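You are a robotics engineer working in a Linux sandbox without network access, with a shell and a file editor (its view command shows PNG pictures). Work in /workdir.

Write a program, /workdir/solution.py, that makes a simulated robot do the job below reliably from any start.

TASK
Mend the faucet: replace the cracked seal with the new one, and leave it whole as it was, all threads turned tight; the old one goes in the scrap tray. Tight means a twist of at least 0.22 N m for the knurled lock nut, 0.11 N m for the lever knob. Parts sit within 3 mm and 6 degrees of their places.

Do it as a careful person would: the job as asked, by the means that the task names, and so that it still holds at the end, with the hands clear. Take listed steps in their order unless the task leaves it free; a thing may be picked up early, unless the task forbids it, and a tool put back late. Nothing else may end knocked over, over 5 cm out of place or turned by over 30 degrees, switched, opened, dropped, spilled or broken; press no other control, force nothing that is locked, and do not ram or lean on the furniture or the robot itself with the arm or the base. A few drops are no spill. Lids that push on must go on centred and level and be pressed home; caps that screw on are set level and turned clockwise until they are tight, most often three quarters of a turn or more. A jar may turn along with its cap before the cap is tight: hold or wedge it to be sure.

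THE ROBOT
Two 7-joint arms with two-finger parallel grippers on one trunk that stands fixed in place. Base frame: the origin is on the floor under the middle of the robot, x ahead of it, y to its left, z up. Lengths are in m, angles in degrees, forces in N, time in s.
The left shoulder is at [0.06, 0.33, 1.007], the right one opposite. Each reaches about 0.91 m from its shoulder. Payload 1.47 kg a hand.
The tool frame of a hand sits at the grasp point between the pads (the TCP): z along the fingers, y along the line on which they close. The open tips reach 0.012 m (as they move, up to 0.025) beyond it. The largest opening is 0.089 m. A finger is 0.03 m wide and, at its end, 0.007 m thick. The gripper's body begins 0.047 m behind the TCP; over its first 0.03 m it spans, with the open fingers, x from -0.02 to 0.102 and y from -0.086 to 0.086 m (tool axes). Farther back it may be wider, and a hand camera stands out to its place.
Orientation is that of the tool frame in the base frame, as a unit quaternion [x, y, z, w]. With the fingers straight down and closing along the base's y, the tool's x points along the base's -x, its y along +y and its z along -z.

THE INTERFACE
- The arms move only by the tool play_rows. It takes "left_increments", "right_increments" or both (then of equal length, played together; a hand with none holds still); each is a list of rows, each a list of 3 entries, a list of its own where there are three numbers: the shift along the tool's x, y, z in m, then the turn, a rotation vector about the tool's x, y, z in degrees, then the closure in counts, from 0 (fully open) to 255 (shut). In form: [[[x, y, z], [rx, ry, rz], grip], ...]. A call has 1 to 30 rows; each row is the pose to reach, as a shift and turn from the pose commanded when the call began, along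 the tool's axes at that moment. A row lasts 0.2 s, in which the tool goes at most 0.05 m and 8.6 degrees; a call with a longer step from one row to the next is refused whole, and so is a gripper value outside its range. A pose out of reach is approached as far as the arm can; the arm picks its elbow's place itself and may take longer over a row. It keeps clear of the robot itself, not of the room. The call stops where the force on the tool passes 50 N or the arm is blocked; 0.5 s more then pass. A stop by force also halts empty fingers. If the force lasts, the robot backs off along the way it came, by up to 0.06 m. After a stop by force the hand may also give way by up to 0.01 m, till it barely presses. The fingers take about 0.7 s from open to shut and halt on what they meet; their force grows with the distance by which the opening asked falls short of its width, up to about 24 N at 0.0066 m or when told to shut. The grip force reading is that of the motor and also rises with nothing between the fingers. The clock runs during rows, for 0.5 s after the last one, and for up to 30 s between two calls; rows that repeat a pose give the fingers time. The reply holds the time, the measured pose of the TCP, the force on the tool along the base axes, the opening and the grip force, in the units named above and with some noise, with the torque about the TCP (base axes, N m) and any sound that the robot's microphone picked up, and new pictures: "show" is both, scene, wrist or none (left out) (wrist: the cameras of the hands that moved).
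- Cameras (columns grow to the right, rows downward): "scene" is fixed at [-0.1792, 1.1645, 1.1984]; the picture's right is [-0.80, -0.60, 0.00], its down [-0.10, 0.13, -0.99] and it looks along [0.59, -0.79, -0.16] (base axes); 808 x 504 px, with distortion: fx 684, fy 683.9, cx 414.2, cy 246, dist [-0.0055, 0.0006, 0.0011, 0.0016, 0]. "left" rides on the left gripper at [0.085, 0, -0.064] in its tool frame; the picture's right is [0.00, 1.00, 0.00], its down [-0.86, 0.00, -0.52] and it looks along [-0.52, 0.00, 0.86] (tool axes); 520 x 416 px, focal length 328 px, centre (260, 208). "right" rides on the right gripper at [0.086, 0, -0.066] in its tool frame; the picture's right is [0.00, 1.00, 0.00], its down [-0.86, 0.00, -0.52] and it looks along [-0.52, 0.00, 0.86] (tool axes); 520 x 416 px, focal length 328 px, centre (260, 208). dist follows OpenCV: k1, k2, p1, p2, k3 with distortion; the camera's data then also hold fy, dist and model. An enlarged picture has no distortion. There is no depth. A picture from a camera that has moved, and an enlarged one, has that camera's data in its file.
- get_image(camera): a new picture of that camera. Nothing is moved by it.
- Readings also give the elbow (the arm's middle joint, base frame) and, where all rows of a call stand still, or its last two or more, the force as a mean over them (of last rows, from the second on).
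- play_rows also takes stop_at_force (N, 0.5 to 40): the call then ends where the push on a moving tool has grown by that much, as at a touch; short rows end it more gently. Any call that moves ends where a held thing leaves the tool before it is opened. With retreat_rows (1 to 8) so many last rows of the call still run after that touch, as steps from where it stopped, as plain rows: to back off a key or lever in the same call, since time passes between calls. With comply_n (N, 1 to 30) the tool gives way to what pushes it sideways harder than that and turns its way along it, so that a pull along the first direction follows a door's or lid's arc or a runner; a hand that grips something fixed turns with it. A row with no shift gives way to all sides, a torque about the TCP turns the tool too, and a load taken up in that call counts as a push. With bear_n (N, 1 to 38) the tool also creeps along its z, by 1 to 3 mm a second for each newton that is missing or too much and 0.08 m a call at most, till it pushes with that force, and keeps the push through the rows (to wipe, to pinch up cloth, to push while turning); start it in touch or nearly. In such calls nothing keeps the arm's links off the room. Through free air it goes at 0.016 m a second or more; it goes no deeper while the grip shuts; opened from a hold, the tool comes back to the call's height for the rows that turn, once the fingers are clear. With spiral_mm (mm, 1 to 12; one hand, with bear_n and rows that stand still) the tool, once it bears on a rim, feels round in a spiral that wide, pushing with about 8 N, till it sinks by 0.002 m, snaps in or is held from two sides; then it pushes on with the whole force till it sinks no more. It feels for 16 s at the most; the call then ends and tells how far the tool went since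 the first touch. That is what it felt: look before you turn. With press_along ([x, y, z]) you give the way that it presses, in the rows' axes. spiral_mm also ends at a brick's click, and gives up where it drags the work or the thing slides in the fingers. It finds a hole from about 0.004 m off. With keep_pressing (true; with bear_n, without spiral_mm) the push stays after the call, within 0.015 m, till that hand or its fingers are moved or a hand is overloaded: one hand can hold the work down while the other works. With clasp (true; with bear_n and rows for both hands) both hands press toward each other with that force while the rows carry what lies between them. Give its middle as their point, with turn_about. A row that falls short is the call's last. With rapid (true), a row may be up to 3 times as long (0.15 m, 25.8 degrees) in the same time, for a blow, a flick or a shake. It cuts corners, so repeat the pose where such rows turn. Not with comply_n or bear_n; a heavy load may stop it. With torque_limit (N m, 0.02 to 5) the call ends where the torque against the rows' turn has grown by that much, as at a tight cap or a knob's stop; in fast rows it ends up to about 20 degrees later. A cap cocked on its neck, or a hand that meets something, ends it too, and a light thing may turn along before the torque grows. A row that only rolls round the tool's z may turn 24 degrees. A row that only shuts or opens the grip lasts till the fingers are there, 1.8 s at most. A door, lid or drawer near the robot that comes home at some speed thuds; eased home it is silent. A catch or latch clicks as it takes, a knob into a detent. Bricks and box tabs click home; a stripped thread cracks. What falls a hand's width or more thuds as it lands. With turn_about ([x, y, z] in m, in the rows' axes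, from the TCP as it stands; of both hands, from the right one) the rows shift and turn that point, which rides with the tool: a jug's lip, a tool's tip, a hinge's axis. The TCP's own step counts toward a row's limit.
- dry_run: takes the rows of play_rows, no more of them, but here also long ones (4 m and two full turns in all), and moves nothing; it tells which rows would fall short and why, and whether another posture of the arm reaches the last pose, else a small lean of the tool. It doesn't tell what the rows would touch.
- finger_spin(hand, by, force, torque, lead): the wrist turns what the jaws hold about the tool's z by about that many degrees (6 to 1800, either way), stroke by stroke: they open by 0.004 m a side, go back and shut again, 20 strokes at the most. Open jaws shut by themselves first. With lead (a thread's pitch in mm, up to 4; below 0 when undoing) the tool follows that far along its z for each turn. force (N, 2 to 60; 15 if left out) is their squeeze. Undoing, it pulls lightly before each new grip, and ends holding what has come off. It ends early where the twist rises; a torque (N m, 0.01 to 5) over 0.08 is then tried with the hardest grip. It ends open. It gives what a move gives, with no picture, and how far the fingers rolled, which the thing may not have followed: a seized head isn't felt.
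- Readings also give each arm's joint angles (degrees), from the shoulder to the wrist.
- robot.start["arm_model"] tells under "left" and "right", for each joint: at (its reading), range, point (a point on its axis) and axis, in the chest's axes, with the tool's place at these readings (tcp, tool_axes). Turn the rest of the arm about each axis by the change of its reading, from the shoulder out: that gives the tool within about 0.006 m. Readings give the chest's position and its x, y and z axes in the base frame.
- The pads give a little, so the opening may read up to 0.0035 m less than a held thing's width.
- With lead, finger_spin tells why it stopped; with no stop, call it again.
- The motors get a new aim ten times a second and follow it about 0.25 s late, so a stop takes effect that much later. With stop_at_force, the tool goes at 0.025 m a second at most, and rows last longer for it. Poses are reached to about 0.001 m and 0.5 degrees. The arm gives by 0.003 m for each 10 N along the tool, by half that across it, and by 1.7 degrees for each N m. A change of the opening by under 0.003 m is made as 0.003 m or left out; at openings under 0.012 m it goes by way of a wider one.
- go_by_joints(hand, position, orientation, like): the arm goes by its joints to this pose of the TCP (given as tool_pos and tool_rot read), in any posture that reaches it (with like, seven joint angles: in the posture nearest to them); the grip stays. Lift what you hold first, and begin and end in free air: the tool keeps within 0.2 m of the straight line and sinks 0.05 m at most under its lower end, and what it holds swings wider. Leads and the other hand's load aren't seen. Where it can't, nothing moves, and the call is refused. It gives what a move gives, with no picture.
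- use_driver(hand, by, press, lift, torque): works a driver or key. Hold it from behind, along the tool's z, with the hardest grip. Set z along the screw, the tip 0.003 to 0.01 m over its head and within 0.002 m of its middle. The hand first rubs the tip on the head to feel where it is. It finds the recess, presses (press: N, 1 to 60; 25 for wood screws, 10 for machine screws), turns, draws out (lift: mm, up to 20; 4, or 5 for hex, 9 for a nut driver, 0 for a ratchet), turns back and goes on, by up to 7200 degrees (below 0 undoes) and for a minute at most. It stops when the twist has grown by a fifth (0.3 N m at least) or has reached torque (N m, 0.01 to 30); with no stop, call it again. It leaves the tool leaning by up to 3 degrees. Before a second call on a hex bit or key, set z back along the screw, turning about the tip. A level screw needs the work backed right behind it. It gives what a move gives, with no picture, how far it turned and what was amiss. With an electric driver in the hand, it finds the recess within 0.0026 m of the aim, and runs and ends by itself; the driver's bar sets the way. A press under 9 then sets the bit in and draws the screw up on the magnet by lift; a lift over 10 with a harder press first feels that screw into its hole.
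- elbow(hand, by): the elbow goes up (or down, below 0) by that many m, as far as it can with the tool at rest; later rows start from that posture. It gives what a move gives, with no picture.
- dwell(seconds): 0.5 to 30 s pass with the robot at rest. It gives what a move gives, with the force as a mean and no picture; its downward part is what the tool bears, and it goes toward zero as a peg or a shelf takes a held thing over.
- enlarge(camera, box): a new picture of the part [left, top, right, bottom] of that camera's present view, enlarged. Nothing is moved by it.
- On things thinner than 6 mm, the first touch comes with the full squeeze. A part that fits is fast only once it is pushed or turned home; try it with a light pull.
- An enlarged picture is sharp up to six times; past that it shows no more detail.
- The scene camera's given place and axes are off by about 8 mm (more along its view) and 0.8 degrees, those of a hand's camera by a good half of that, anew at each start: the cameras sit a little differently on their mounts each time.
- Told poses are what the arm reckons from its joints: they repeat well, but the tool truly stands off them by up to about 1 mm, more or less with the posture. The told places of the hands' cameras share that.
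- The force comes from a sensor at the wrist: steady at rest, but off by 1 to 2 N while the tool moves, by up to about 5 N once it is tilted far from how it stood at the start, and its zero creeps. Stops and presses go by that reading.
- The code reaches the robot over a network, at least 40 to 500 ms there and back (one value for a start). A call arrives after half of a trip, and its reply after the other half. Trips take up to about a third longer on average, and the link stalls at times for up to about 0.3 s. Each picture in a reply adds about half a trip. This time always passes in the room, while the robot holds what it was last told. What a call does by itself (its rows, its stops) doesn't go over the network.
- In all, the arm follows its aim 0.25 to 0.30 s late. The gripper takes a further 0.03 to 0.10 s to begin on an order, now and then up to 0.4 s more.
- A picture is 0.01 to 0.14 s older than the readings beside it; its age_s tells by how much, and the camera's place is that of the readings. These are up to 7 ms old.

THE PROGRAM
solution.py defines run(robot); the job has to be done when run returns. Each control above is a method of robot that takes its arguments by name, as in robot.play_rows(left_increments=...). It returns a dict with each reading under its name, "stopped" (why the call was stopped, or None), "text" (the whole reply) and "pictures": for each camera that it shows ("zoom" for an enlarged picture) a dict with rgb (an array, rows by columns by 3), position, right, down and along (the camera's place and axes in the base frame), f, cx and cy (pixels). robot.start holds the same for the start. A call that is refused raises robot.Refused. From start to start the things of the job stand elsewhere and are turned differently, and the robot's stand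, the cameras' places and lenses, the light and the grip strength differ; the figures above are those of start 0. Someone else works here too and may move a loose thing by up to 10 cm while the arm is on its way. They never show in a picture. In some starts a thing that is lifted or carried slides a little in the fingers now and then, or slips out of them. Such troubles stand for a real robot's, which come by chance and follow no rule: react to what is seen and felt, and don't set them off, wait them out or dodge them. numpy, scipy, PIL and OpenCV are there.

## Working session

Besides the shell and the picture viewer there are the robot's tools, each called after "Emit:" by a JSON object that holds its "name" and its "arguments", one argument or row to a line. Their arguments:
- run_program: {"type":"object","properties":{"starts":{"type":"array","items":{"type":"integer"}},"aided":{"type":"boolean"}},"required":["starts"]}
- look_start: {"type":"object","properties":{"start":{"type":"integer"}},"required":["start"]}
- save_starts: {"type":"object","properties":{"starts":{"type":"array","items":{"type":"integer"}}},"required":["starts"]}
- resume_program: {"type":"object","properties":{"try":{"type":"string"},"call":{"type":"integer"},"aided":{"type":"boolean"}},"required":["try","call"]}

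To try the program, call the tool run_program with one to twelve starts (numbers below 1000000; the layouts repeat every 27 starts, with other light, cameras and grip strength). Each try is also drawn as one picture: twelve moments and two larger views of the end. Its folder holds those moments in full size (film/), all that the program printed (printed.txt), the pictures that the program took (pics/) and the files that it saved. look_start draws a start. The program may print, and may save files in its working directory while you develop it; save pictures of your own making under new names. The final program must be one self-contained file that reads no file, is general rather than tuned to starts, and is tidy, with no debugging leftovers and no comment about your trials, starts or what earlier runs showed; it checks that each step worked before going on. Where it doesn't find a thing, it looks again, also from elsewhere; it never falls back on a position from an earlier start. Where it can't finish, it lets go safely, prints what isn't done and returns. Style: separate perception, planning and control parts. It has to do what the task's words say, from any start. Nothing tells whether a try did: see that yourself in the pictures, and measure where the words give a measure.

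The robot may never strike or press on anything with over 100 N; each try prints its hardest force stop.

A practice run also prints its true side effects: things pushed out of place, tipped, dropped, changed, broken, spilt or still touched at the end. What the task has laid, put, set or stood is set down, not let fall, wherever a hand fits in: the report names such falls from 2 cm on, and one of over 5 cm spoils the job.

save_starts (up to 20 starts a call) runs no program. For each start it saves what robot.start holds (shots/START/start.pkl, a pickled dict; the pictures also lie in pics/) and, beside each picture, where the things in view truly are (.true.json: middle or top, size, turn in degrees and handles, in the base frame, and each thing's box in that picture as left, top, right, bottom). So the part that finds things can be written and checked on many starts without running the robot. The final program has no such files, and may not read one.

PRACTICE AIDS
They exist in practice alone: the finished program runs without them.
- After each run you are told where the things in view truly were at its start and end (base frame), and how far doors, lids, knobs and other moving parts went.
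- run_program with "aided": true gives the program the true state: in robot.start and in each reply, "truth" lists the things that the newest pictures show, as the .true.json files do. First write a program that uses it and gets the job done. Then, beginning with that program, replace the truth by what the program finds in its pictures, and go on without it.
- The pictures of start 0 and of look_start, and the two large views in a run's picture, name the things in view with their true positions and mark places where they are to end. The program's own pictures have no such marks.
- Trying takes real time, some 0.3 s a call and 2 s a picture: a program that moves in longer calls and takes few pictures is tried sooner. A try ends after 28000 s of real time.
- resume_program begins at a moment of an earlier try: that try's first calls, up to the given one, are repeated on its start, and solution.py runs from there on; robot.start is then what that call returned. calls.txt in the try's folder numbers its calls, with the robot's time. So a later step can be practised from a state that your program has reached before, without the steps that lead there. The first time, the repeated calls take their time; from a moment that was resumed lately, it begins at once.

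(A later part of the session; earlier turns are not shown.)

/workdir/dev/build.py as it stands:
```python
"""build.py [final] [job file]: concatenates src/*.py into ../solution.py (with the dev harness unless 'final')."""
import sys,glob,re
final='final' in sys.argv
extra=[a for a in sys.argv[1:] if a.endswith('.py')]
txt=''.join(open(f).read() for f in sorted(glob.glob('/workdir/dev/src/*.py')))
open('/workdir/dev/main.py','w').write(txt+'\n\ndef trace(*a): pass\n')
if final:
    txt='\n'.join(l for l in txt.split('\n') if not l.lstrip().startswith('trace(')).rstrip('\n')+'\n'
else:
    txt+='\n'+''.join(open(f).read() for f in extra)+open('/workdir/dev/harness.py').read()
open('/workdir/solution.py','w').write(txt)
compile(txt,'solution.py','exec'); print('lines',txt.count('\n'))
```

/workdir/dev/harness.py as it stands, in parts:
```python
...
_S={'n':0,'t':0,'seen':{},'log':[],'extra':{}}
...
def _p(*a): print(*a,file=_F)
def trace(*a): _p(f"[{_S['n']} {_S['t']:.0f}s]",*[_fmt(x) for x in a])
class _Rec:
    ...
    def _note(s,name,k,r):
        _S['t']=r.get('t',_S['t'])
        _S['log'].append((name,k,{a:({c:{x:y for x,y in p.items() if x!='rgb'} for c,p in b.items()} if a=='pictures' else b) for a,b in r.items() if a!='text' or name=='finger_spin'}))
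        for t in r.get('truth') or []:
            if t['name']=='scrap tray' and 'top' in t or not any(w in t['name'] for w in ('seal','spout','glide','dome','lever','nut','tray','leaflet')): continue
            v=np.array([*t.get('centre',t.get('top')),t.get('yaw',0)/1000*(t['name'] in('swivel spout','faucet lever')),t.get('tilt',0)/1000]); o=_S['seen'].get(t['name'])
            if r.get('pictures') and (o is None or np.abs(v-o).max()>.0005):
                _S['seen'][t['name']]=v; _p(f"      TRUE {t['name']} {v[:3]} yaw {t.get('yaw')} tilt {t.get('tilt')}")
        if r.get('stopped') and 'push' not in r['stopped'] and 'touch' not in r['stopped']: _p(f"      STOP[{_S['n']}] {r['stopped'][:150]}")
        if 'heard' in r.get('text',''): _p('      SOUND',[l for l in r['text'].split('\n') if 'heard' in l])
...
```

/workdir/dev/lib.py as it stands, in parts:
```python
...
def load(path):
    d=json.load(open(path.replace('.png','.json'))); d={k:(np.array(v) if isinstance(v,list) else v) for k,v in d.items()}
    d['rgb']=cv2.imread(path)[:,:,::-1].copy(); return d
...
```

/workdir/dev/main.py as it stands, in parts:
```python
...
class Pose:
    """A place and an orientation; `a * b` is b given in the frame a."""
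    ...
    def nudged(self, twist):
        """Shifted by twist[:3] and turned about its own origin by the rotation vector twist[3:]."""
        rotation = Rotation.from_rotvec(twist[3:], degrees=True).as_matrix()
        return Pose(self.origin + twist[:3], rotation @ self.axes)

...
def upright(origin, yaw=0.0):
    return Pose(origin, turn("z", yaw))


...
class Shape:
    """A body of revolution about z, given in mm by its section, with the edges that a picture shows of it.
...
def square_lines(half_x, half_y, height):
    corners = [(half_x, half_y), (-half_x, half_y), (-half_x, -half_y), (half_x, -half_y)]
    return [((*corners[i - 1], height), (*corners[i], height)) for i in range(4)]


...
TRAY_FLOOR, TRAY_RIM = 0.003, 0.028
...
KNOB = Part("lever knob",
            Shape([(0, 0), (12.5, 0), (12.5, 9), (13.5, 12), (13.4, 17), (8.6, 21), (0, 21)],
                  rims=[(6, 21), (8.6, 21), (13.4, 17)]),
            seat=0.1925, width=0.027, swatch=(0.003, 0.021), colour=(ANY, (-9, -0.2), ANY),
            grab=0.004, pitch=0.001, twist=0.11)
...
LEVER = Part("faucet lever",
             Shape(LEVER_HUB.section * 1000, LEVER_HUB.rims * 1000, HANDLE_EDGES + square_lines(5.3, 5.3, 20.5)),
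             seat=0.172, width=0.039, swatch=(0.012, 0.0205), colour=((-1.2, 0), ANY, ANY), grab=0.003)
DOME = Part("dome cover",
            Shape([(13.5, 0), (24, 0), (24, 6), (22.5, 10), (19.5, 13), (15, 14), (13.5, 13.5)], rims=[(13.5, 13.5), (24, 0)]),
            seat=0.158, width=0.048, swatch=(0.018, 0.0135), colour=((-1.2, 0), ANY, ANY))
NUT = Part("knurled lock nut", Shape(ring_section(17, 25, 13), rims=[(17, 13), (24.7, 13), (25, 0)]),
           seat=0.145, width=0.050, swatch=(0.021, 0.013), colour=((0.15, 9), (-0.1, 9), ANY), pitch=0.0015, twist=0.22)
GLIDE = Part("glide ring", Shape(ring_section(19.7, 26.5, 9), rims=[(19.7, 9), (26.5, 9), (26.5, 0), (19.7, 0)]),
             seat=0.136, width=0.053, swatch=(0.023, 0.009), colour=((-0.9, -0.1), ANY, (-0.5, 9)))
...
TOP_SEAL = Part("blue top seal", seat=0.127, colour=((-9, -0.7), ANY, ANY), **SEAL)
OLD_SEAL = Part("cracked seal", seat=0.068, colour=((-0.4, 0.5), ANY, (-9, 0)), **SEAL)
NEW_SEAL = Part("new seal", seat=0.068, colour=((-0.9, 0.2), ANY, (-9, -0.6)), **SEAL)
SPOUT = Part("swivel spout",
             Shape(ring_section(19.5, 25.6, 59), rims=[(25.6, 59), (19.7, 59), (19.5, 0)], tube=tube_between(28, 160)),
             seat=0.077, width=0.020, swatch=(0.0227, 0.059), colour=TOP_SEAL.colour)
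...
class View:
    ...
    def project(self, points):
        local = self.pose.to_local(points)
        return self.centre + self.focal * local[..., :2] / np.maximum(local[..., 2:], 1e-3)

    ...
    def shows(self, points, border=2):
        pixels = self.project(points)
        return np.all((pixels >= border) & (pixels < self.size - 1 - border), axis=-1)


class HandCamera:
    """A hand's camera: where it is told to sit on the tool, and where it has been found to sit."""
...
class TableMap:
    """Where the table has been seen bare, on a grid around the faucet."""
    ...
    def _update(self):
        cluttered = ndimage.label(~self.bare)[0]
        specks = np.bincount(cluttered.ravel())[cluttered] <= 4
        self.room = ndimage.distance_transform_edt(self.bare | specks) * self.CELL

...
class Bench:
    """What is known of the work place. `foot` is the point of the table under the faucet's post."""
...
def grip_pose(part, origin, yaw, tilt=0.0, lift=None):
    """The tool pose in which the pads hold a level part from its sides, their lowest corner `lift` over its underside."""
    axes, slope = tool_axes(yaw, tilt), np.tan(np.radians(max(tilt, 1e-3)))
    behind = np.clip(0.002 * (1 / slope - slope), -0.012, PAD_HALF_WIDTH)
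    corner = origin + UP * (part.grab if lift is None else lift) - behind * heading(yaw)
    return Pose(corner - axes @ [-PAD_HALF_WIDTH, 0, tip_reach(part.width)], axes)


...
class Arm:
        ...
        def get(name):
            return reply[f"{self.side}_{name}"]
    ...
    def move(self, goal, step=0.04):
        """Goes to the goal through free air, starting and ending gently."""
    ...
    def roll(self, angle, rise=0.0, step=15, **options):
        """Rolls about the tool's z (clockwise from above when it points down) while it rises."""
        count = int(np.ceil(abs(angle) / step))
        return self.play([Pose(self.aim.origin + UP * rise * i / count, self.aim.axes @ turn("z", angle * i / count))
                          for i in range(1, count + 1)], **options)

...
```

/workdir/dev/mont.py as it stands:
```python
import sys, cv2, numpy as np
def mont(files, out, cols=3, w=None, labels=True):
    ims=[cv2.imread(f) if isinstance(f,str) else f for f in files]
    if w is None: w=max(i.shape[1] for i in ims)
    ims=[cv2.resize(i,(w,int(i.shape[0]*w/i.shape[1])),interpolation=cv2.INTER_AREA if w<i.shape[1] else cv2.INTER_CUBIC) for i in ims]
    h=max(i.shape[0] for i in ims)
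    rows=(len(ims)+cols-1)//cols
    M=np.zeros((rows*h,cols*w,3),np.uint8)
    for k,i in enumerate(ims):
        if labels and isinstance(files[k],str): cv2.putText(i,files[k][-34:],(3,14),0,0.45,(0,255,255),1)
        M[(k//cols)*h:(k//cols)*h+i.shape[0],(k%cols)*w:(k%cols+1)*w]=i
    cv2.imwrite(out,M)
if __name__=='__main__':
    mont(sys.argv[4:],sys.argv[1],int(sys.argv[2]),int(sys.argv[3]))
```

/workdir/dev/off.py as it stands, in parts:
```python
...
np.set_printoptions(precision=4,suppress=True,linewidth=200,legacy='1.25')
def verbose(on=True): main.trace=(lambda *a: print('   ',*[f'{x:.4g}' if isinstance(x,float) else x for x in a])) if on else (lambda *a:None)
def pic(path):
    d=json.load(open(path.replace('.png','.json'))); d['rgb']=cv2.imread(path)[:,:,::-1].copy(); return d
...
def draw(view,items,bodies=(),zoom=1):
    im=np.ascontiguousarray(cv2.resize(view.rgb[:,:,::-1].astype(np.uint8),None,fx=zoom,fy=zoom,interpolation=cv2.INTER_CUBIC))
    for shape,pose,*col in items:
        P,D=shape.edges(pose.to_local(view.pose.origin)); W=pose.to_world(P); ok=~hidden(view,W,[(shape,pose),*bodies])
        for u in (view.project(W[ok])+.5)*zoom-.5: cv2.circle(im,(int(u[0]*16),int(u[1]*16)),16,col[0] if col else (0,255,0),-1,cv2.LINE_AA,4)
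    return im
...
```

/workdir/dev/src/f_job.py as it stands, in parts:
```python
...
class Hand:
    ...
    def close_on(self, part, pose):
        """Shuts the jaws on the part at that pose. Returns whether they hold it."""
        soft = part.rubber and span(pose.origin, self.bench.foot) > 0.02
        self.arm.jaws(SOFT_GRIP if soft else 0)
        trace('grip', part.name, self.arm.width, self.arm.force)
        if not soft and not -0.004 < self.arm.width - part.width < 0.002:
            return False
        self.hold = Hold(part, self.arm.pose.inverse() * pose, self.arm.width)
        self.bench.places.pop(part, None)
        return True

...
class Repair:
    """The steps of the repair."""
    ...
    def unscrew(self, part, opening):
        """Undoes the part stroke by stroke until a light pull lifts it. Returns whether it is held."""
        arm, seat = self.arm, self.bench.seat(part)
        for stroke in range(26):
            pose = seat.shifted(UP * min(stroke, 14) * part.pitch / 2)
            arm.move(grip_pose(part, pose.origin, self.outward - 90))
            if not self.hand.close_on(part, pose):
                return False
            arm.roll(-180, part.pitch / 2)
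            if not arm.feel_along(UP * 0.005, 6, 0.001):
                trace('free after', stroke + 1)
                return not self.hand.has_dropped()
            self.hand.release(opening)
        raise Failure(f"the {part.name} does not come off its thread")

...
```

```bash
cd /workdir/dev; python3 - <<'E'
import re
def sub(f,a,b,n=1):
    s=open(f).read(); assert s.count(a)>=1,(f,a); open(f,'w').write(s.replace(a,b))
sub('src/f_job.py','-0.004 < self.arm.width - part.width < 0.002','-0.004 < self.arm.width - part.width < 0.0035')
sub('src/f_job.py',"""            arm.move(grip_pose(part, pose.origin, self.outward - 90))
            if not self.hand.close_on(part, pose):""","""            if stroke:
                arm.roll(180, step=20, free=True)
            arm.move(grip_pose(part, pose.origin, self.outward - 90))
            if not self.hand.close_on(part, pose):""")
sub('off.py',"f'{x:.4g}' if isinstance(x,float) else x","f'{x:.4g}' if isinstance(x,float) else f'<{x.origin.round(4)} yaw {x.yaw:.1f} lean {x.lean:.1f}>' if isinstance(x,Pose) else x")
sub('harness.py',"'push' not in r['stopped']","'changed by as much' not in r['stopped']")
sub('harness.py',"def trace(*a): _p(","""def _save():
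    b,a=_R[0].bench,_R[0].arm
    _S['extra'][_S['n']]=_pickle.dumps(dict(step=_S['step'],side=a.side,grip=a.grip,mount=(a.camera.mount.origin,a.camera.mount.axes),wood=a.camera.wood,foot=b.foot,bare=b.table.bare,
        yaws=(b.yaw,b.lever_yaw,b.spout_yaw),peg=b.peg,tray=b.tray and (b.tray.origin,b.tray.axes),places={k.name:(v.origin,v.axes) for k,v in b.places.items()}))
    _pickle.dump(_S,open('log.pkl','wb'))
_R=[]; _steps=Repair.steps
def _st(s): _R[:]=[s]; return _steps(s)
Repair.steps=_st
def trace(*a):
    if a[0]=='=====': _S['step']=a[1]; _save()
    _p(""")
E
cat > ed.py <<'E'
def sub(f,a,b):
    f='/workdir/dev/src/'+{'a':'a_base','b':'b_shapes','c':'c_perception','d':'d_planning','e':'e_control','f':'f_job'}[f]+'.py' if len(f)==1 else f
    s=open(f).read(); assert s.count(a)==1,(f,s.count(a),a); open(f,'w').write(s.replace(a,b))
E
cat >> off.py <<'E'
PARTS={p.name:p for p in (KNOB,LEVER,DOME,NUT,GLIDE,TOP_SEAL,OLD_SEAL,NEW_SEAL,SPOUT)}
class Run:
    """a run's log: R.view(call) gives the calibrated View of that call's picture"""
    def __init__(s,name):
        s.dir=glob.glob(f'/workdir/runs/{name}*')[0]; s.S=pickle.load(open(s.dir+'/log.pkl','rb')); s.log=s.S['log']
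        st=s.log[0][2]; s.state=pickle.loads(s.S['extra'][min(s.S['extra'])]) if s.S['extra'] else None
        s.side=s.state['side'] if s.state else 'left'
        s.cam=HandCamera(pic(s.dir+f'/pics/000_{s.side}.png'),Pose(st[s.side+'_tool_pos'],Rotation.from_quat(st[s.side+'_tool_rot']).as_matrix()))
        if s.state: s.cam.mount=Pose(*s.state['mount']); s.cam.wood=s.state['wood']; s.foot=s.state['foot']
        files=sorted(f for f in glob.glob(s.dir+'/pics/*.png') if not f.split('/')[-1].startswith('000')); files.sort(key=lambda f:int(f.split('/')[-1].split('_')[0]))
        calls=[i for i,l in enumerate(s.log) if i and l[2].get('pictures')]
        s.files=dict(zip(calls,files[-len(calls):]))
    def view(s,n):
        w=[l[2][s.side+'_gripper_width'] for l in s.log[:n+1] if s.side+'_gripper_width' in l[2]][-1]
        return s.cam.view(pic(s.files[n]),w)
    def truth(s,n): return {t['name']:t for t in s.log[n][2].get('truth') or []}
    def bench(s,n):
        d=pickle.loads(s.S['extra'][max(k for k in s.S['extra'] if k<=n)]); b=Bench(d['foot'],TableMap(d['foot']),*d['yaws'],d['peg'],d['tray'] and Pose(*d['tray']),{PARTS[k]:Pose(*v) for k,v in d['places'].items()})
        b.table.bare=d['bare']; b.table._update(); return b
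E
cat > t1.py <<'E'
from off import *
R=Run('038'); R.cam.mount=R.cam.told_mount.nudged(np.r_[np.array([-0.183,-2.7135,0.0632])/1000,-0.0613,-0.3197,0.2036])
print(R.files.keys())
ims=[]
for n in (29,33,37):
    v=R.view(n); p=upright([.612,-.07,.7402],-13)
    if v.shows(p.origin):
        im=draw(v,[(Shape(lines=square_lines(55,55,28)),p),(Shape(lines=square_lines(50,50,28)),p,(255,0,0))],zoom=4); c=(v.project(p.origin)*4).astype(int)
        ims.append(im[max(0,c[1]-260):c[1]+260,max(0,c[0]-260):c[0]+260])
mont(ims,'m.png',3,520)
E
python3 build.py; python3 t1.py
```

```text
lines 1863
dict_keys([3, 6, 9, 12, 15, 18, 21, 29, 33, 37, 115, 117, 125, 132, 145, 147, 154, 159, 173, 183, 192, 200])
```

View /workdir/dev/m.png

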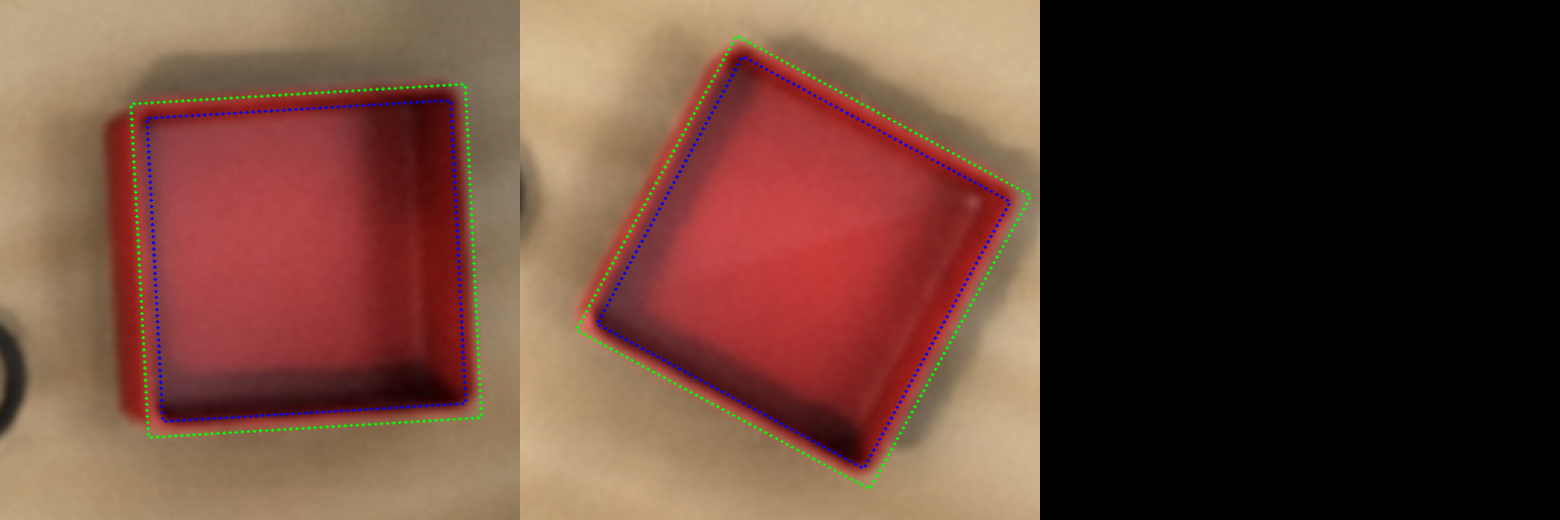

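```bash
cd /workdir/dev; python3 - <<'E'
from ed import sub
sub('b','square_lines(50, 50, 28) + square_lines(47, 47, 28)','square_lines(55, 55, 28) + square_lines(51, 51, 28)')
sub('c','if 70 < min(sides) and max(sides) < 135','if 80 < min(sides) and max(sides) < 150')
sub('d','(self.tray, 0, 0, 0.048, 0.048, 0.003, TRAY_RIM)','(self.tray, 0, 0, 0.053, 0.053, 0.003, TRAY_RIM)')
E
python3 build.py
```

```text
lines 1863
```

Emit:
{"name": "run_program", "arguments": {
  "starts": [6,3,1],
  "aided": true
}}

```text
start 6: the program ran to its end; ended at 1946 s after 839 calls; force stops 0; side effects: none; picture: runs/039_start6/film.png
truly, at the start (base frame, m): new seal middle [0.603, 0.048, 0.744], turned -57.0 degrees; swivel spout middle [0.641, 0.238, 0.868], turned -70.0 degrees; blue top seal middle [0.67, 0.16, 0.871], turned -90.0 degrees; glide ring middle [0.67, 0.16, 0.88], turned -90.0 degrees; dome cover middle [0.67, 0.16, 0.905], turned -90.0 degrees; faucet lever middle [0.67, 0.129, 0.923], turned -90.0 degrees; knurled lock nut middle [0.67, 0.16, 0.891], turned -90.0 degrees; lever knob middle [0.67, 0.16, 0.943], turned -90.0 degrees; cracked seal middle [0.67, 0.16, 0.812], turned -90.0 degrees; scrap tray top [0.612, -0.07, 0.743], turned -13.0 degrees
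truly, at the end (base frame, m): new seal middle [0.67, 0.16, 0.812], turned -119.0 degrees; swivel spout middle [0.639, 0.237, 0.868], turned -69.0 degrees; blue top seal middle [0.67, 0.159, 0.871], turned -90.0 degrees; glide ring middle [0.67, 0.159, 0.88], turned -121.0 degrees; dome cover middle [0.67, 0.16, 0.905], turned -90.0 degrees; faucet lever middle [0.671, 0.128, 0.923], turned -89.0 degrees; knurled lock nut middle [0.67, 0.16, 0.891], turned 62.0 degrees; lever knob middle [0.67, 0.16, 0.943], turned -121.0 degrees; cracked seal middle [0.608, -0.076, 0.748], turned -85.0 degrees; scrap tray top [0.612, -0.07, 0.743], turned -13.0 degrees; scrap tray middle [0.612, -0.07, 0.754], turned -13.0 degrees; faucet leaflet middle [0.922, -0.03, 0.873], turned -93.0 degrees; cabinet floor panel middle [0.605, -0.572, 0.749], turned -90.0 degrees; leg socket middle [0.51, -0.347, 0.762], turned 0.0 degrees
The faucet is mended.
calls 839 pics 118 sim 1945.2 real 2449 cpu 35

start 3: the program ran to its end; ended at 1805 s after 960 calls; force stops 0; side effects: none; picture: runs/039_start3/film.png
truly, at the start (base frame, m): new seal middle [0.676, -0.149, 0.744], turned 161.0 degrees; swivel spout middle [0.568, 0.127, 0.868], turned -25.0 degrees; blue top seal middle [0.643, 0.092, 0.871], turned -45.0 degrees; glide ring middle [0.643, 0.092, 0.88], turned -45.0 degrees; dome cover middle [0.643, 0.092, 0.905], turned -45.0 degrees; faucet lever middle [0.666, 0.07, 0.923], turned -45.0 degrees; knurled lock nut middle [0.643, 0.092, 0.891], turned -45.0 degrees; lever knob middle [0.643, 0.092, 0.943], turned -45.0 degrees; cracked seal middle [0.643, 0.092, 0.812], turned -45.0 degrees; scrap tray top [0.766, -0.036, 0.743], turned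 162.0 degrees
truly, at the end (base frame, m): new seal middle [0.643, 0.092, 0.812], turned -151.0 degrees; swivel spout middle [0.567, 0.124, 0.868], turned -23.0 degrees; blue top seal middle [0.644, 0.091, 0.871], turned -47.0 degrees; glide ring middle [0.644, 0.091, 0.88], turned -46.0 degrees; dome cover middle [0.643, 0.092, 0.905], turned -53.0 degrees; faucet lever middle [0.666, 0.07, 0.923], turned -45.0 degrees; knurled lock nut middle [0.643, 0.092, 0.891], turned 97.0 degrees; lever knob middle [0.643, 0.092, 0.943], turned -74.0 degrees; cracked seal middle [0.759, -0.034, 0.748], turned -85.0 degrees; scrap tray top [0.766, -0.036, 0.743], turned 162.0 degrees; scrap tray middle [0.766, -0.036, 0.754], turned 162.0 degrees; faucet leaflet middle [0.966, 0.138, 0.873], turned -47.0 degrees
The faucet is mended.
calls 960 pics 124 sim 1804.5 real 2262 cpu 34

start 1: the program ran to its end; ended at 1116 s after 716 calls; force stops 0; side effects: fc spout is still touched; picture: runs/039_start1/film.png
truly, at the start (base frame, m): new seal middle [0.626, -0.004, 0.744], turned 81.0 degrees; swivel spout middle [0.641, 0.238, 0.868], turned -70.0 degrees; blue top seal middle [0.67, 0.16, 0.871], turned -90.0 degrees; glide ring middle [0.67, 0.16, 0.88], turned -90.0 degrees; dome cover middle [0.67, 0.16, 0.905], turned -90.0 degrees; faucet lever middle [0.67, 0.129, 0.923], turned -90.0 degrees; knurled lock nut middle [0.67, 0.16, 0.891], turned -90.0 degrees; lever knob middle [0.67, 0.16, 0.943], turned -90.0 degrees; cracked seal middle [0.67, 0.16, 0.812], turned -90.0 degrees; scrap tray top [0.645, -0.125, 0.743], turned -90.0 degrees
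truly, at the end (base frame, m): new seal middle [0.671, 0.16, 0.812], turned 146.0 degrees; swivel spout middle [0.638, 0.236, 0.893], turned -67.0 degrees; blue top seal middle [0.67, 0.159, 0.894], turned -89.0 degrees; glide ring middle [0.534, 0.408, 0.744], turned -64.0 degrees; dome cover middle [0.518, 0.247, 0.747], turned -116.0 degrees; faucet lever middle [0.524, 0.033, 0.751], turned -48.0 degrees; knurled lock nut middle [0.678, 0.407, 0.746], turned 27.0 degrees; lever knob middle [0.519, 0.15, 0.75], turned 174.0 degrees; cracked seal middle [0.637, -0.121, 0.748], turned -167.0 degrees; scrap tray top [0.645, -0.125, 0.743], turned -90.0 degrees; faucet leaflet middle [0.938, -0.012, 0.873], turned -73.0 degrees; scrap tray middle [0.645, -0.125, 0.754], turned -90.0 degrees; cabinet floor panel middle [0.605, -0.572, 0.749], turned -90.0 degrees; leg socket middle [0.51, -0.347, 0.762], turned 0.0 degrees
Stopped: the spout does not go down to its seat. Not done: put back the spout and its top seal; put back the glide ring; put back the knurled lock nut; put back the dome cover; put back the faucet lever; put back the lever knob.
calls 716 pics 113 sim 1115.6 real 1502 cpu 33
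```

```bash
cd /workdir/runs/039_start6; sed -n '/take off the dome/,$p' trace.txt | grep -v -E "\] (at |grip (knurled|lever knob))" | cut -c1-200 | awk '!/\] twist/ || NR%4==0' | head -230
```

```text
[152 324s] ===== take off the dome cover
[163 346s] grip dome cover 0.05 [0.6 0.1 0.2]
[164 346s] held dome cover [ 0.004  -0.0006  0.022 ] change [ 3.8379 -0.2663  2.3402] [-1.4 -5.2 -0. ] 0.5195 world <[0.6738 0.1601 0.9005] yaw 0.1 lean 5.3>
      TRUE dome cover [0.67  0.16  0.961] yaw -90.0 tilt 0
[166 350s] held dome cover [ 0.0037 -0.0003  0.0219] change [ 3.4293 -0.4177  2.3918] [-1.  -3.6  0. ] 0.4873 world <[0.6732 0.1599 0.9571] yaw 0.0 lean 3.8>
      TRUE dome cover [0.519 0.248 0.822] yaw -115.0 tilt 0
[171 360s] park dome cover <[0.518  0.2484 0.7402] yaw -25.1 lean 0.0> 0.09608
[173 366s] down [-0.1185  0.0425  0.1   ]
      TRUE dome cover [0.518 0.248 0.747] yaw -115.0 tilt 0
[177 371s] lying dome cover <[0.5182 0.2479 0.7402] yaw -24.9 lean 0.0> 0.5429 True [-0.3627 -0.1222 -0.4868]
[177 371s] ===== take off the knurled lock nut
[261 558s] free after 13
      TRUE swivel spout [0.64  0.239 0.866] yaw -69.0 tilt 1
      TRUE blue top seal [0.67  0.161 0.872] yaw -88.0 tilt 1
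      TRUE glide ring [0.67  0.161 0.881] yaw -88.0 tilt 1
      TRUE knurled lock nut [0.67  0.161 0.906] yaw 90.0 tilt 0
      TRUE cracked seal [0.67  0.16  0.813] yaw -89.0 tilt 0
[262 558s] held knurled lock nut [ 0.0027 -0.      0.0223] change [-0.5802 -2.3969  1.8405] [-0.5  0.1  0. ] 0.5843 world <[0.6708 0.1631 0.9011] yaw -180.0 lean 0.4>
      TRUE knurled lock nut [0.67  0.16  0.961] yaw 90.0 tilt 0
[264 563s] held knurled lock nut [ 0.0025 -0.0001  0.0224] change [-0.4826 -2.2119  1.6967] [-0.5  0.1  0. ] 0.6341 world <[0.6706 0.1624 0.9558] yaw -180.0 lean 0.4>
      TRUE knurled lock nut [0.679 0.408 0.822] yaw 23.0 tilt 0
[271 577s] park knurled lock nut <[0.678  0.4084 0.7402] yaw 112.7 lean 0.0> 0.1
[273 583s] down [-0.0184 -0.3116  0.1   ]
      TRUE knurled lock nut [0.679 0.408 0.746] yaw 23.0 tilt 0
[277 588s] lying knurled lock nut <[0.6787 0.4078 0.7402] yaw 113.0 lean 0.0> 0.4376 True [ 0.6532  0.4595 -0.4253]
[277 588s] ===== take off the glide ring
[287 607s] grip glide ring 0.0536 [-0.1  0.3  0.5]
      TRUE blue top seal [0.67  0.16  0.872] yaw -88.0 tilt 1
      TRUE glide ring [0.67  0.16  0.881] yaw -88.0 tilt 1
      TRUE cracked seal [0.67  0.16  0.813] yaw -89.0 tilt 1
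[288 607s] held glide ring [ 0.0003 -0.0001  0.024 ] change [ 0.5257  0.2428 -0.1718] [-1.1 -3.8  0. ] 0.462 world <[0.6705 0.1606 0.876 ] yaw 0.0 lean 4.0>
      TRUE glide ring [0.669 0.16  0.959] yaw -88.0 tilt 1
[290 612s] held glide ring [-0.0006 -0.0002  0.0233] change [-0.2338  0.5776  0.4922] [-0.2 -0.7  0. ] 0.4445 world <[0.6693 0.1607 0.9552] yaw 0.2 lean 0.8>
      TRUE glide ring [0.582 0.441 0.82 ] yaw -91.0 tilt 1
[297 627s] park glide ring <[0.582  0.4404 0.7402] yaw -2.2 lean 0.0> 0.068
[299 633s] down [ 0.0911  0.5122 -0.2   ]
      TRUE glide ring [0.582 0.441 0.744] yaw -90.0 tilt 0
[303 638s] lying glide ring <[0.5822 0.4416 0.7402] yaw -2.4 lean 0.0> 0.642 True [-0.3709 -0.1054  0.2577]
[303 638s] ===== set the spout and its top seal on the peg
[308 647s] peg <[0.7648 0.3117 0.7402] yaw -90.0 lean 0.0> 0.406
[314 657s] spout <[0.6702 0.1601 0.8118] yaw 110.8 lean 0.0> 0.6603
[317 664s] grip swivel spout 0.0204 [-0.3  0.2  0.3]
      TRUE swivel spout [0.641 0.239 0.866] yaw -69.0 tilt 1
[318 664s] held swivel spout [ 0.038  -0.0001  0.0764] change [ 2.3481 -0.0686 -0.2599] [-0.  -1.1 -0. ] 0.5926 world <[0.6695 0.162  0.8169] yaw 110.7 lean 1.0>
      TRUE swivel spout [0.64  0.239 1.008] yaw -69.0 tilt 1
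      TRUE blue top seal [0.67  0.16  1.014] yaw -89.0 tilt 1
      TRUE cracked seal [0.67  0.16  0.812] yaw -89.0 tilt 0
[321 674s] held swivel spout [ 0.0396 -0.0001  0.0773] change [-1.7844 -0.0128 -0.0157] [-0.   1.7  0. ] 0.5723 world <[0.6701 0.1604 0.9588] yaw 110.7 lean 0.7>
      TRUE swivel spout [0.737 0.39  0.875] yaw -70.0 tilt 1
      TRUE blue top seal [0.765 0.311 0.88 ] yaw -89.0 tilt 1
[328 687s] held swivel spout [ 0.041  -0.0001  0.078 ] change [-1.569   0.0028 -0.0419] [-0.   1.6 -0. ] 0.6423 world <[0.7661 0.3102 0.8248] yaw 110.1 lean 1.6>
[328 687s] lower spout 0.8248 [0. 0. 0.] [ 0.  -0.1 -2.5]
      TRUE swivel spout [0.737 0.389 0.861] yaw -70.0 tilt 1
      TRUE blue top seal [0.765 0.31  0.863] yaw -89.0 tilt 1
[331 692s] held swivel spout [ 0.0407 -0.0001  0.0778] change [ 0.3052 -0.0065  0.0026] [ 0.  -0.3 -0. ] 0.6519 world <[0.7646 0.3112 0.807 ] yaw 110.0 lean 0.9>
[331 692s] lower spout 0.807 [0. 0. 0.] [-0.2 -0.1 -2.5]
      TRUE swivel spout [0.736 0.39  0.846] yaw -70.0 tilt 1
      TRUE blue top seal [0.765 0.311 0.851] yaw -89.0 tilt 1
[334 698s] held swivel spout [ 0.0438 -0.0001  0.0768] change [-2.4055 -0.038   2.1988] [0.  3.2 0. ] 0.6458 world <[0.7652 0.309  0.7968] yaw 110.1 lean 2.7>
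[334 698s] lower spout 0.7968 [0. 0. 0.] [ 1.3 -1.4 -1.8]
      TRUE swivel spout [0.736 0.39  0.829] yaw -70.0 tilt 2
      TRUE blue top seal [0.764 0.311 0.835] yaw -89.0 tilt 2
[337 705s] held swivel spout [0.0485 0.     0.0751] change [-3.7747  0.1469  3.2372] [-0.  5. -0.] 0.5559 world <[0.7658 0.3074 0.7802] yaw 110.1 lean 4.5>
[337 705s] lower spout 0.7802 [0. 0. 0.] [ 1.1 -0.8 -2.2]
      TRUE swivel spout [0.737 0.39  0.828] yaw -71.0 tilt 2
[340 711s] held swivel spout [0.0514 0.0004 0.0718] change [-1.8967  0.4145  4.0356] [-0.   3.1 -0. ] 0.5477 world <[0.7649 0.3084 0.78  ] yaw 109.6 lean 3.2>
[340 711s] lower spout 0.78 [0. 0. 0.] [ 1.5 -2.5 -2.4]
      TRUE swivel spout [0.737 0.389 0.83 ] yaw -71.0 tilt 1
      TRUE blue top seal [0.764 0.31  0.835] yaw -90.0 tilt 1
[343 716s] held swivel spout [0.0558 0.0007 0.0704] change [-3.9768  0.2654  2.266 ] [-0.   4.8  0. ] 0.5421 world <[0.7656 0.3069 0.7802] yaw 110.0 lean 4.4>
[343 716s] lower spout 0.7802 [0. 0. 0.] [ 0.4 -2.8 -3.2]
      TRUE swivel spout [0.737 0.389 0.811] yaw -70.0 tilt 1
      TRUE blue top seal [0.764 0.31  0.815] yaw -90.0 tilt 1
[346 723s] held swivel spout [0.0585 0.0006 0.0673] change [-2.3052 -0.15    3.5343] [-0.   3.3  0. ] 0.5327 world <[0.7648 0.3077 0.7593] yaw 109.9 lean 2.6>
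[346 723s] lower spout 0.7593 [0. 0. 0.] [ 0.6 -1.6 -3.3]
      TRUE swivel spout [0.738 0.389 0.813] yaw -71.0 tilt 0
      TRUE blue top seal [0.765 0.31  0.816] yaw -90.0 tilt 0
[349 728s] held swivel spout [0.0605 0.0005 0.0652] change [-1.745  -0.0345  2.1571] [ 0.   2.3 -0. ] 0.5364 world <[0.7654 0.308  0.7612] yaw 109.7 lean 2.2>
[349 728s] lower spout 0.7612 [0. 0. 0.] [-0.4 -0.4 -3. ]
      TRUE swivel spout [0.737 0.389 0.811] yaw -70.0 tilt 0
      TRUE blue top seal [0.765 0.31  0.814] yaw -91.0 tilt 0
[352 734s] held swivel spout [0.0603 0.0003 0.0635] change [ 0.2009 -0.2178  1.7499] [-0.   0.2  0. ] 0.5358 world <[0.765  0.3098 0.7592] yaw 109.8 lean 0.3>
[352 734s] lower spout 0.7592 [0. 0. 0.] [-0.5 -1.6 -2.5]
      TRUE swivel spout [0.736 0.389 0.809] yaw -70.0 tilt 1
      TRUE blue top seal [0.764 0.31  0.812] yaw -90.0 tilt 1
[355 738s] held swivel spout [0.0604 0.0004 0.0626] change [0.0001 0.0913 0.8705] [ 0.   0.2 -0. ] 0.5322 world <[0.7647 0.3106 0.7569] yaw 110.0 lean 0.1>
[355 738s] lower spout 0.7569 [0. 0. 0.] [ 0.7 -3.  -3.5]
      TRUE swivel spout [0.737 0.389 0.808] yaw -70.0 tilt 0
      TRUE blue top seal [0.765 0.31  0.812] yaw -90.0 tilt 0
[358 743s] held swivel spout [0.0647 0.0004 0.0614] change [-4.2478  0.0073  1.4041] [-0.   4.3  0. ] 0.54 world <[0.7659 0.3071 0.7568] yaw 110.4 lean 3.4>
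[358 743s] lower spout 0.7568 [0. 0. 0.] [-0.3 -2.8 -4.3]
      TRUE swivel spout [0.737 0.389 0.805] yaw -70.0 tilt 1
      TRUE blue top seal [0.765 0.309 0.808] yaw -91.0 tilt 1
[361 747s] held swivel spout [0.0636 0.0001 0.0592] change [ 0.9568 -0.266   2.1709] [ 0.  -0.4 -0. ] 0.5794 world <[0.765  0.3101 0.7533] yaw 109.8 lean 0.3>
[361 747s] lower spout 0.7533 [0. 0. 0.] [ 0.5 -3.  -2.3]
[364 753s] ===== put the cracked seal in the scrap tray
      TRUE swivel spout [0.737 0.389 0.802] yaw -71.0 tilt 1
      TRUE blue top seal [0.765 0.31  0.807] yaw -91.0 tilt 1
[371 766s] tray (112.98240661621094, 112.76615905761719) <[ 0.6131 -0.0704  0.7402] yaw 77.4 lean 0.0> 0.66
[379 782s] post [-0.4383  0.4666  0.    ] 0.5761
[382 789s] grip cracked seal 0.0512 [-2.1  1.2 -2.2]
[384 795s] side [0.6586 0.1518 0.9099] stopped in row 6 (le
[385 798s] shoulder [0.6596 0.1522 0.9049] stopped in row 8 (le
[388 804s] grip cracked seal 0.0512 [-1.2  1.2 -1.5]
[392 815s] old seal up 0.0256
      TRUE cracked seal [ 0.609 -0.076  0.879] yaw -81.0 tilt 1
[396 823s] tray (111.5457763671875, 111.71529388427734) <[ 0.6122 -0.0684  0.7402] yaw 77.5 lean 0.0> 0.5914
[398 829s] in tray [ 0.4356 -0.072  10.5005] 0.0256
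      TRUE cracked seal [ 0.608 -0.076  0.748] yaw -85.0 tilt 0
[402 834s] lying cracked seal <[ 0.6125 -0.0795  0.7432] yaw 77.4 lean 0.0> 0.419 True [ 0.2427 -0.7716 -0.0917]
[402 834s] ===== fit the new seal
[410 850s] post [-0.3894  0.4094  0.    ] 0.5429
[418 866s] lying new seal <[0.6025 0.0492 0.7402] yaw 0.0 lean 0.0> 0.5738 True [-0.4    -0.1303 -1.2007]
[421 873s] table touch -0.2403
[425 879s] grip new seal 0.0388 [0.4 0.6 2.1]
[426 879s] held new seal [-0.0051 -0.0006  0.0265] change [-0.3364 -5.5248 -1.013 ] [-5.7 -0.3 -0. ] 0.167 world <[0.6024 0.0437 0.7389] yaw -0.0 lean 5.7>
      TRUE new seal [0.603 0.048 0.794] yaw -57.0 tilt 0
[428 882s] held new seal [0.0017 0.0007 0.0275] change [ 0.6523  1.3047 -2.0735] [-0.9 -0.  -0. ] 0.1715 world <[0.6028 0.0508 0.787 ] yaw -0.0 lean 0.9>
      TRUE new seal [0.598 0.328 0.82 ] yaw -153.0 tilt 0
[436 899s] park new seal <[0.598  0.3284 0.7402] yaw -92.8 lean 0.0> 0.07473
[438 905s] down [ 0.4277 -0.2355 -0.6395]
      TRUE new seal [0.597 0.328 0.744] yaw -155.0 tilt 0
[442 910s] lying new seal <[0.5972 0.3283 0.7402] yaw -92.8 lean 0.0> 0.6433 True [-0.351  -0.0947 -1.1319]
[447 917s] lying new seal <[0.5973 0.3279 0.7402] yaw -92.8 lean 0.0> 0.6231 True [-0.3544 -0.0956 -1.1257]
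[450 924s] table touch -0.04029
[452 928s] grip new seal 0.0372 [0.  0.5 1.5]
      TRUE new seal [0.597 0.327 0.744] yaw -156.0 tilt 0
[453 928s] held new seal [-0.0041 -0.0006  0.028 ] change [-0.4053 -3.7698 -2.7889] [-5.7 -0.3 -0. ] 0.177 world <[0.5935 0.3283 0.7373] yaw -92.8 lean 5.7>
      TRUE new seal [0.597 0.328 0.794] yaw -156.0 tilt 0
[455 930s] held new seal [-0.0014  0.0001  0.0236] change [ 0.1154 -1.0809  1.5501] [-5.7 -0.3 -0. ] 0.1487 world <[0.5959 0.3278 0.7917] yaw -92.8 lean 5.7>
      TRUE new seal [0.597 0.329 0.82 ] yaw -155.0 tilt 0
[458 935s] park new seal <[0.598  0.3284 0.7402] yaw -92.8 lean 0.0> 0.07473
[460 940s] down [-0.5949 -0.2616 -0.7393]
      TRUE new seal [0.597 0.328 0.744] yaw -156.0 tilt 0
[465 947s] lying new seal <[0.5975 0.3286 0.7402] yaw -92.9 lean 0.0> 0.649 True [-0.3508 -0.0951 -1.1159]
[470 954s] lying new seal <[0.5977 0.3284 0.7402] yaw -92.9 lean 0.0> 0.6247 True [-0.3525 -0.0938 -1.1228]
[473 962s] table touch 0.05971
[476 966s] grip new seal 0.0388 [-0.4  0.4  2.2]
[477 966s] held new seal [-0.0045  0.0007  0.0288] change [ 0.8636 -3.7011 -2.8051] [-5.1 -0.2  0. ] 0.1755 world <[0.5939 0.3277 0.7374] yaw -92.9 lean 5.1>
      TRUE new seal [0.597 0.329 0.794] yaw -157.0 tilt 0
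[480 970s] held new seal [-0.0021  0.0008  0.031 ] change [ 0.8311 -1.2938 -5.0496] [-4.9 -0.2  0. ] 0.1521 world <[0.5955 0.3281 0.784 ] yaw -92.9 lean 5.1>
      TRUE new seal [0.67  0.16  0.963] yaw -117.0 tilt 0
[486 983s] held new seal [-0.0001 -0.0007  0.023 ] change [-0.7784  0.6699  2.9399] [-5.7 -0.2  0. ] 0.1759 world <[0.6703 0.1613 0.9622] yaw -52.7 lean 5.7>
      TRUE new seal [0.598 0.328 0.82 ] yaw -157.0 tilt 0
[492 995s] park new seal <[0.598  0.3284 0.7402] yaw -92.7 lean 0.0> 0.07473
[494 1000s] down [ 0.3989  0.2404 -1.2403]
      TRUE new seal [0.597 0.329 0.744] yaw -157.0 tilt 0
[498 1006s] lying new seal <[0.5979 0.3291 0.7402] yaw -92.7 lean 0.0> 0.64 True [-0.3556 -0.0979 -1.1186]
[503 1013s] lying new seal <[0.5977 0.3292 0.7402] yaw -92.7 lean 0.0> 0.627 True [-0.3516 -0.0908 -1.1245]
[507 1022s] table touch 0.1597
[510 1027s] grip new seal 0.0388 [1.  0.6 1.1]
[511 1027s] held new seal [-0.0006 -0.0005  0.0257] change [-0.5112 -0.4295  0.0739] [-3.  -0.1  0. ] 0.1909 world <[0.5973 0.3299 0.7404] yaw -92.7 lean 3.0>
      TRUE new seal [0.597 0.329 0.793] yaw -158.0 tilt 0
[513 1029s] held new seal [-0.004   0.0001  0.0273] change [ 0.2836 -3.7434 -1.5549] [-5.7 -0.2  0. ] 0.1557 world <[0.5935 0.3292 0.788 ] yaw -92.6 lean 5.8>
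      TRUE new seal [0.669 0.16  0.958] yaw -118.0 tilt 1
[519 1041s] held new seal [ 0.0024 -0.0007  0.0267] change [-0.8345  2.5735 -0.8738] [-4.  -0.2  0. ] 0.1491 world <[0.6709 0.1623 0.9582] yaw -52.8 lean 4.3>
      SOUND ['heard: thud']
      TRUE new seal [0.606 0.318 0.744] yaw -155.0 tilt 180
[526 1055s] park new seal <[0.598  0.3284 0.7402] yaw -92.7 lean 0.0> 0.008944
[528 1058s] park new seal <[0.518  0.3444 0.7402] yaw -90.7 lean 0.0> 0.07473
[530 1064s] down [ 0.2404  0.2389 -1.5387]
[533 1067s] lying new seal <[0.5182 0.3445 0.7402] yaw -90.5 lean 0.0> 0 False [-0.0009  0.0244 -0.0004]
[538 1079s] lying new seal <[0.6042 0.3201 0.7402] yaw 0.0 lean 0.0> 0.774 True [-0.3261 -0.1073 -1.2413]
[544 1093s] lying new seal <[0.6064 0.3185 0.7402] yaw 0.0 lean 0.0> 0.617 True [-0.3602 -0.1009 -1.1364]
[547 1100s] table touch 0.1597
[550 1105s] grip new seal 0.0388 [-0.6  0.7  2.1]
[551 1105s] held new seal [-0.0025  0.0003  0.0291] change [-2.3911 -0.244  -3.531 ] [-0.1 -5.7  0. ] 0.3789 world <[0.604  0.3182 0.7368] yaw 0.0 lean 5.7>
      TRUE new seal [0.607 0.318 0.793] yaw -155.0 tilt 180
[553 1107s] held new seal [-0.0014 -0.0001  0.0282] change [-1.2992  0.1454 -2.6538] [-0.1 -5.7  0. ] 0.4027 world <[0.6051 0.3181 0.7869] yaw 0.0 lean 5.7>
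      TRUE new seal [0.67  0.16  0.963] yaw -115.0 tilt 180
[559 1119s] held new seal [-0.0018  0.0003  0.0286] change [-1.7079 -0.2707 -3.005 ] [-0.1 -5.7  0. ] 0.3585 world <[0.669  0.1595 0.9561] yaw 40.6 lean 5.9>
[560 1125s] new seal at thread [0.6698 0.1604 0.9147] 0.0508 
[561 1127s] side [0.6726 0.1622 0.9152] stopped in row 7 (le
[562 1130s] shoulder [0.6726 0.1621 0.9088] stopped in row 9 (le
[565 1138s] grip new seal 0.0508 [-1.1  1.  -1.7]
      TRUE new seal [0.67  0.16  0.894] yaw -117.0 tilt 177
[568 1142s] held new seal [-0.0184  0.0001  0.0201] change [-0.1667 -0.0634 -3.1205] [-0.  -1.3 -0. ] 0.6243 world <[0.6695 0.1611 0.8867] yaw 39.4 lean 1.1>
[570 1151s] new seal down [0. 0. 0.] [ 0.7877 -0.1365  1.7743]
      TRUE new seal [0.67  0.16  0.812] yaw -117.0 tilt 180
[578 1166s] on post new seal [ 0.2912 -0.7969 -1.2254] 0.5679 [-0.3912 -0.0983 -1.0829]
[578 1166s] ===== put back the spout and its top seal
[581 1172s] post [0.1359 0.0387 0.    ] 0.6204
[586 1180s] spout <[0.7652 0.31   0.7503] yaw 109.3 lean 0.0> 0.5777
[589 1188s] grip swivel spout 0.0204 [-0.8  0.7 -0.2]
      TRUE swivel spout [0.738 0.389 0.802] yaw -71.0 tilt 1
[590 1188s] held swivel spout [ 0.0408 -0.0001  0.078 ] change [-0.8701 -0.1478 -0.4137] [ 0.   1.4 -0. ] 0.536 world <[0.7655 0.3093 0.7521] yaw 109.1 lean 1.6>
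      TRUE swivel spout [0.738 0.389 0.871] yaw -71.0 tilt 1
      TRUE blue top seal [0.765 0.31  0.876] yaw -91.0 tilt 1
[592 1194s] held swivel spout [0.0413 0.     0.0783] change [-0.5629  0.1488 -0.0911] [ 0.   0.6 -0. ] 0.6166 world <[0.7659 0.3089 0.8208] yaw 109.3 lean 1.9>
      TRUE swivel spout [0.638 0.237 1.013] yaw -67.0 tilt 3
      TRUE blue top seal [0.671 0.161 1.021] yaw -87.0 tilt 3
[596 1202s] held swivel spout [ 0.0453 -0.      0.0776] change [-3.3372 -0.0143  2.3016] [0.  4.3 0. ] 0.5735 world <[0.6721 0.1574 0.9654] yaw 113.2 lean 4.4>
[596 1202s] lower spout 0.9654 [0. 0. 0.] [-0.3  0.5 -3.2]
      TRUE swivel spout [0.637 0.236 0.943] yaw -67.0 tilt 2
      TRUE blue top seal [0.67  0.159 0.944] yaw -87.0 tilt 2
[599 1210s] held swivel spout [ 0.0438 -0.      0.0769] change [ 1.6428 -0.0099  0.1008] [ 0.  -1.8  0. ] 0.6407 world <[0.669  0.1615 0.8881] yaw 113.3 lean 2.4>
[599 1210s] lower spout 0.8881 [0. 0. 0.] [ 0.   0.6 -2.9]
      TRUE swivel spout [0.638 0.236 0.936] yaw -67.0 tilt 0
      TRUE blue top seal [0.671 0.159 0.94 ] yaw -87.0 tilt 0
[604 1218s] held swivel spout [ 0.0461 -0.      0.0779] change [-2.4898 -0.004  -0.0615] [-0.   2.7  0. ] 0.6257 world <[0.6715 0.1573 0.8844] yaw 113.3 lean 2.4>
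[604 1218s] lower spout 0.8844 [-0.2743  0.644   0.    ] [-0.2  0.6 -3. ]
      TRUE swivel spout [0.637 0.238 0.929] yaw -67.0 tilt 1
      TRUE blue top seal [0.67  0.161 0.934] yaw -88.0 tilt 1
[607 1225s] held swivel spout [ 0.0477 -0.0001  0.075 ] change [-0.5973 -0.0616  3.2696] [ 0.   1.5 -0. ] 0.6682 world <[0.6698 0.1607 0.8783] yaw 112.9 lean 0.7>
[607 1225s] lower spout 0.8783 [-0.2743  0.644   0.    ] [ 0.1  0.  -3.3]
      TRUE swivel spout [0.637 0.237 0.928] yaw -67.0 tilt 0
      TRUE blue top seal [0.67  0.16  0.931] yaw -87.0 tilt 0
[610 1231s] held swivel spout [ 0.0493 -0.0001  0.0751] change [-1.5319 -0.0164  0.3699] [0.  1.8 0. ] 0.678 world <[0.6704 0.1596 0.8759] yaw 113.1 lean 1.3>
[610 1231s] lower spout 0.8759 [-0.2743  0.644   0.    ] [-0.4  0.3 -2.8]
      TRUE swivel spout [0.637 0.237 0.884] yaw -67.0 tilt 1
      TRUE blue top seal [0.67  0.16  0.889] yaw -88.0 tilt 1
[613 1239s] held swivel spout [0.0389 0.0006 0.0878] change [  6.5568   0.7288 -14.9935] [-0.  -6.9  0. ] 0.6723 world <[0.6665 0.1667 0.8159] yaw 113.0 lean 7.5>
[613 1239s] lower spout 0.8159 [-0.2743  0.644   0.    ] [ 0.3 -0.4 -3.4]
[616 1245s] ===== put back the glide ring
      TRUE new seal [0.67  0.16  0.813] yaw -117.0 tilt 179
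      TRUE swivel spout [0.638 0.238 0.866] yaw -67.0 tilt 1
      TRUE blue top seal [0.67  0.16  0.872] yaw -88.0 tilt 1
[624 1260s] lying glide ring <[0.5823 0.4419 0.7402] yaw -2.4 lean 0.0> 0.5906 True [-0.3744 -0.0982  0.2679]
[628 1269s] table touch 0.1348
[630 1272s] grip glide ring 0.054 [-0.4  0.8 -0.2]
      TRUE glide ring [0.582 0.442 0.745] yaw -90.0 tilt 0
[631 1272s] held glide ring [-0.0004 -0.      0.0238] change [-0.2694 -0.0181 -0.1203] [-0.3  1.1  0. ] 0.5725 world <[0.582  0.442  0.7402] yaw -2.4 lean 1.2>
      TRUE glide ring [0.582 0.442 0.795] yaw -90.0 tilt 0
[635 1278s] held glide ring [-0.0004 -0.0001  0.0236] change [-0.2946 -0.0018  0.1471] [-0.1  0.2  0. ] 0.4925 world <[0.5823 0.4428 0.7905] yaw -2.4 lean 0.2>
      TRUE glide ring [0.67  0.161 0.959] yaw -118.0 tilt 0
[641 1291s] held glide ring [-0.0007 -0.0002  0.024 ] change [-0.5968  0.0474 -0.3308] [-0.3  1.1  0. ] 0.4602 world <[0.6696 0.1608 0.9541] yaw -30.0 lean 1.1>
[643 1301s] lowered glide ring [0. 0. 0.] 1.235 [-0.6  1.4  1.4]
      TRUE swivel spout [0.637 0.237 0.866] yaw -67.0 tilt 1
      TRUE glide ring [0.67  0.16  0.881] yaw -118.0 tilt 1
[649 1310s] on post glide ring [ 1.2919 -0.5895  3.5151] 0.5564 [-0.3658 -0.1081  0.2792]
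```

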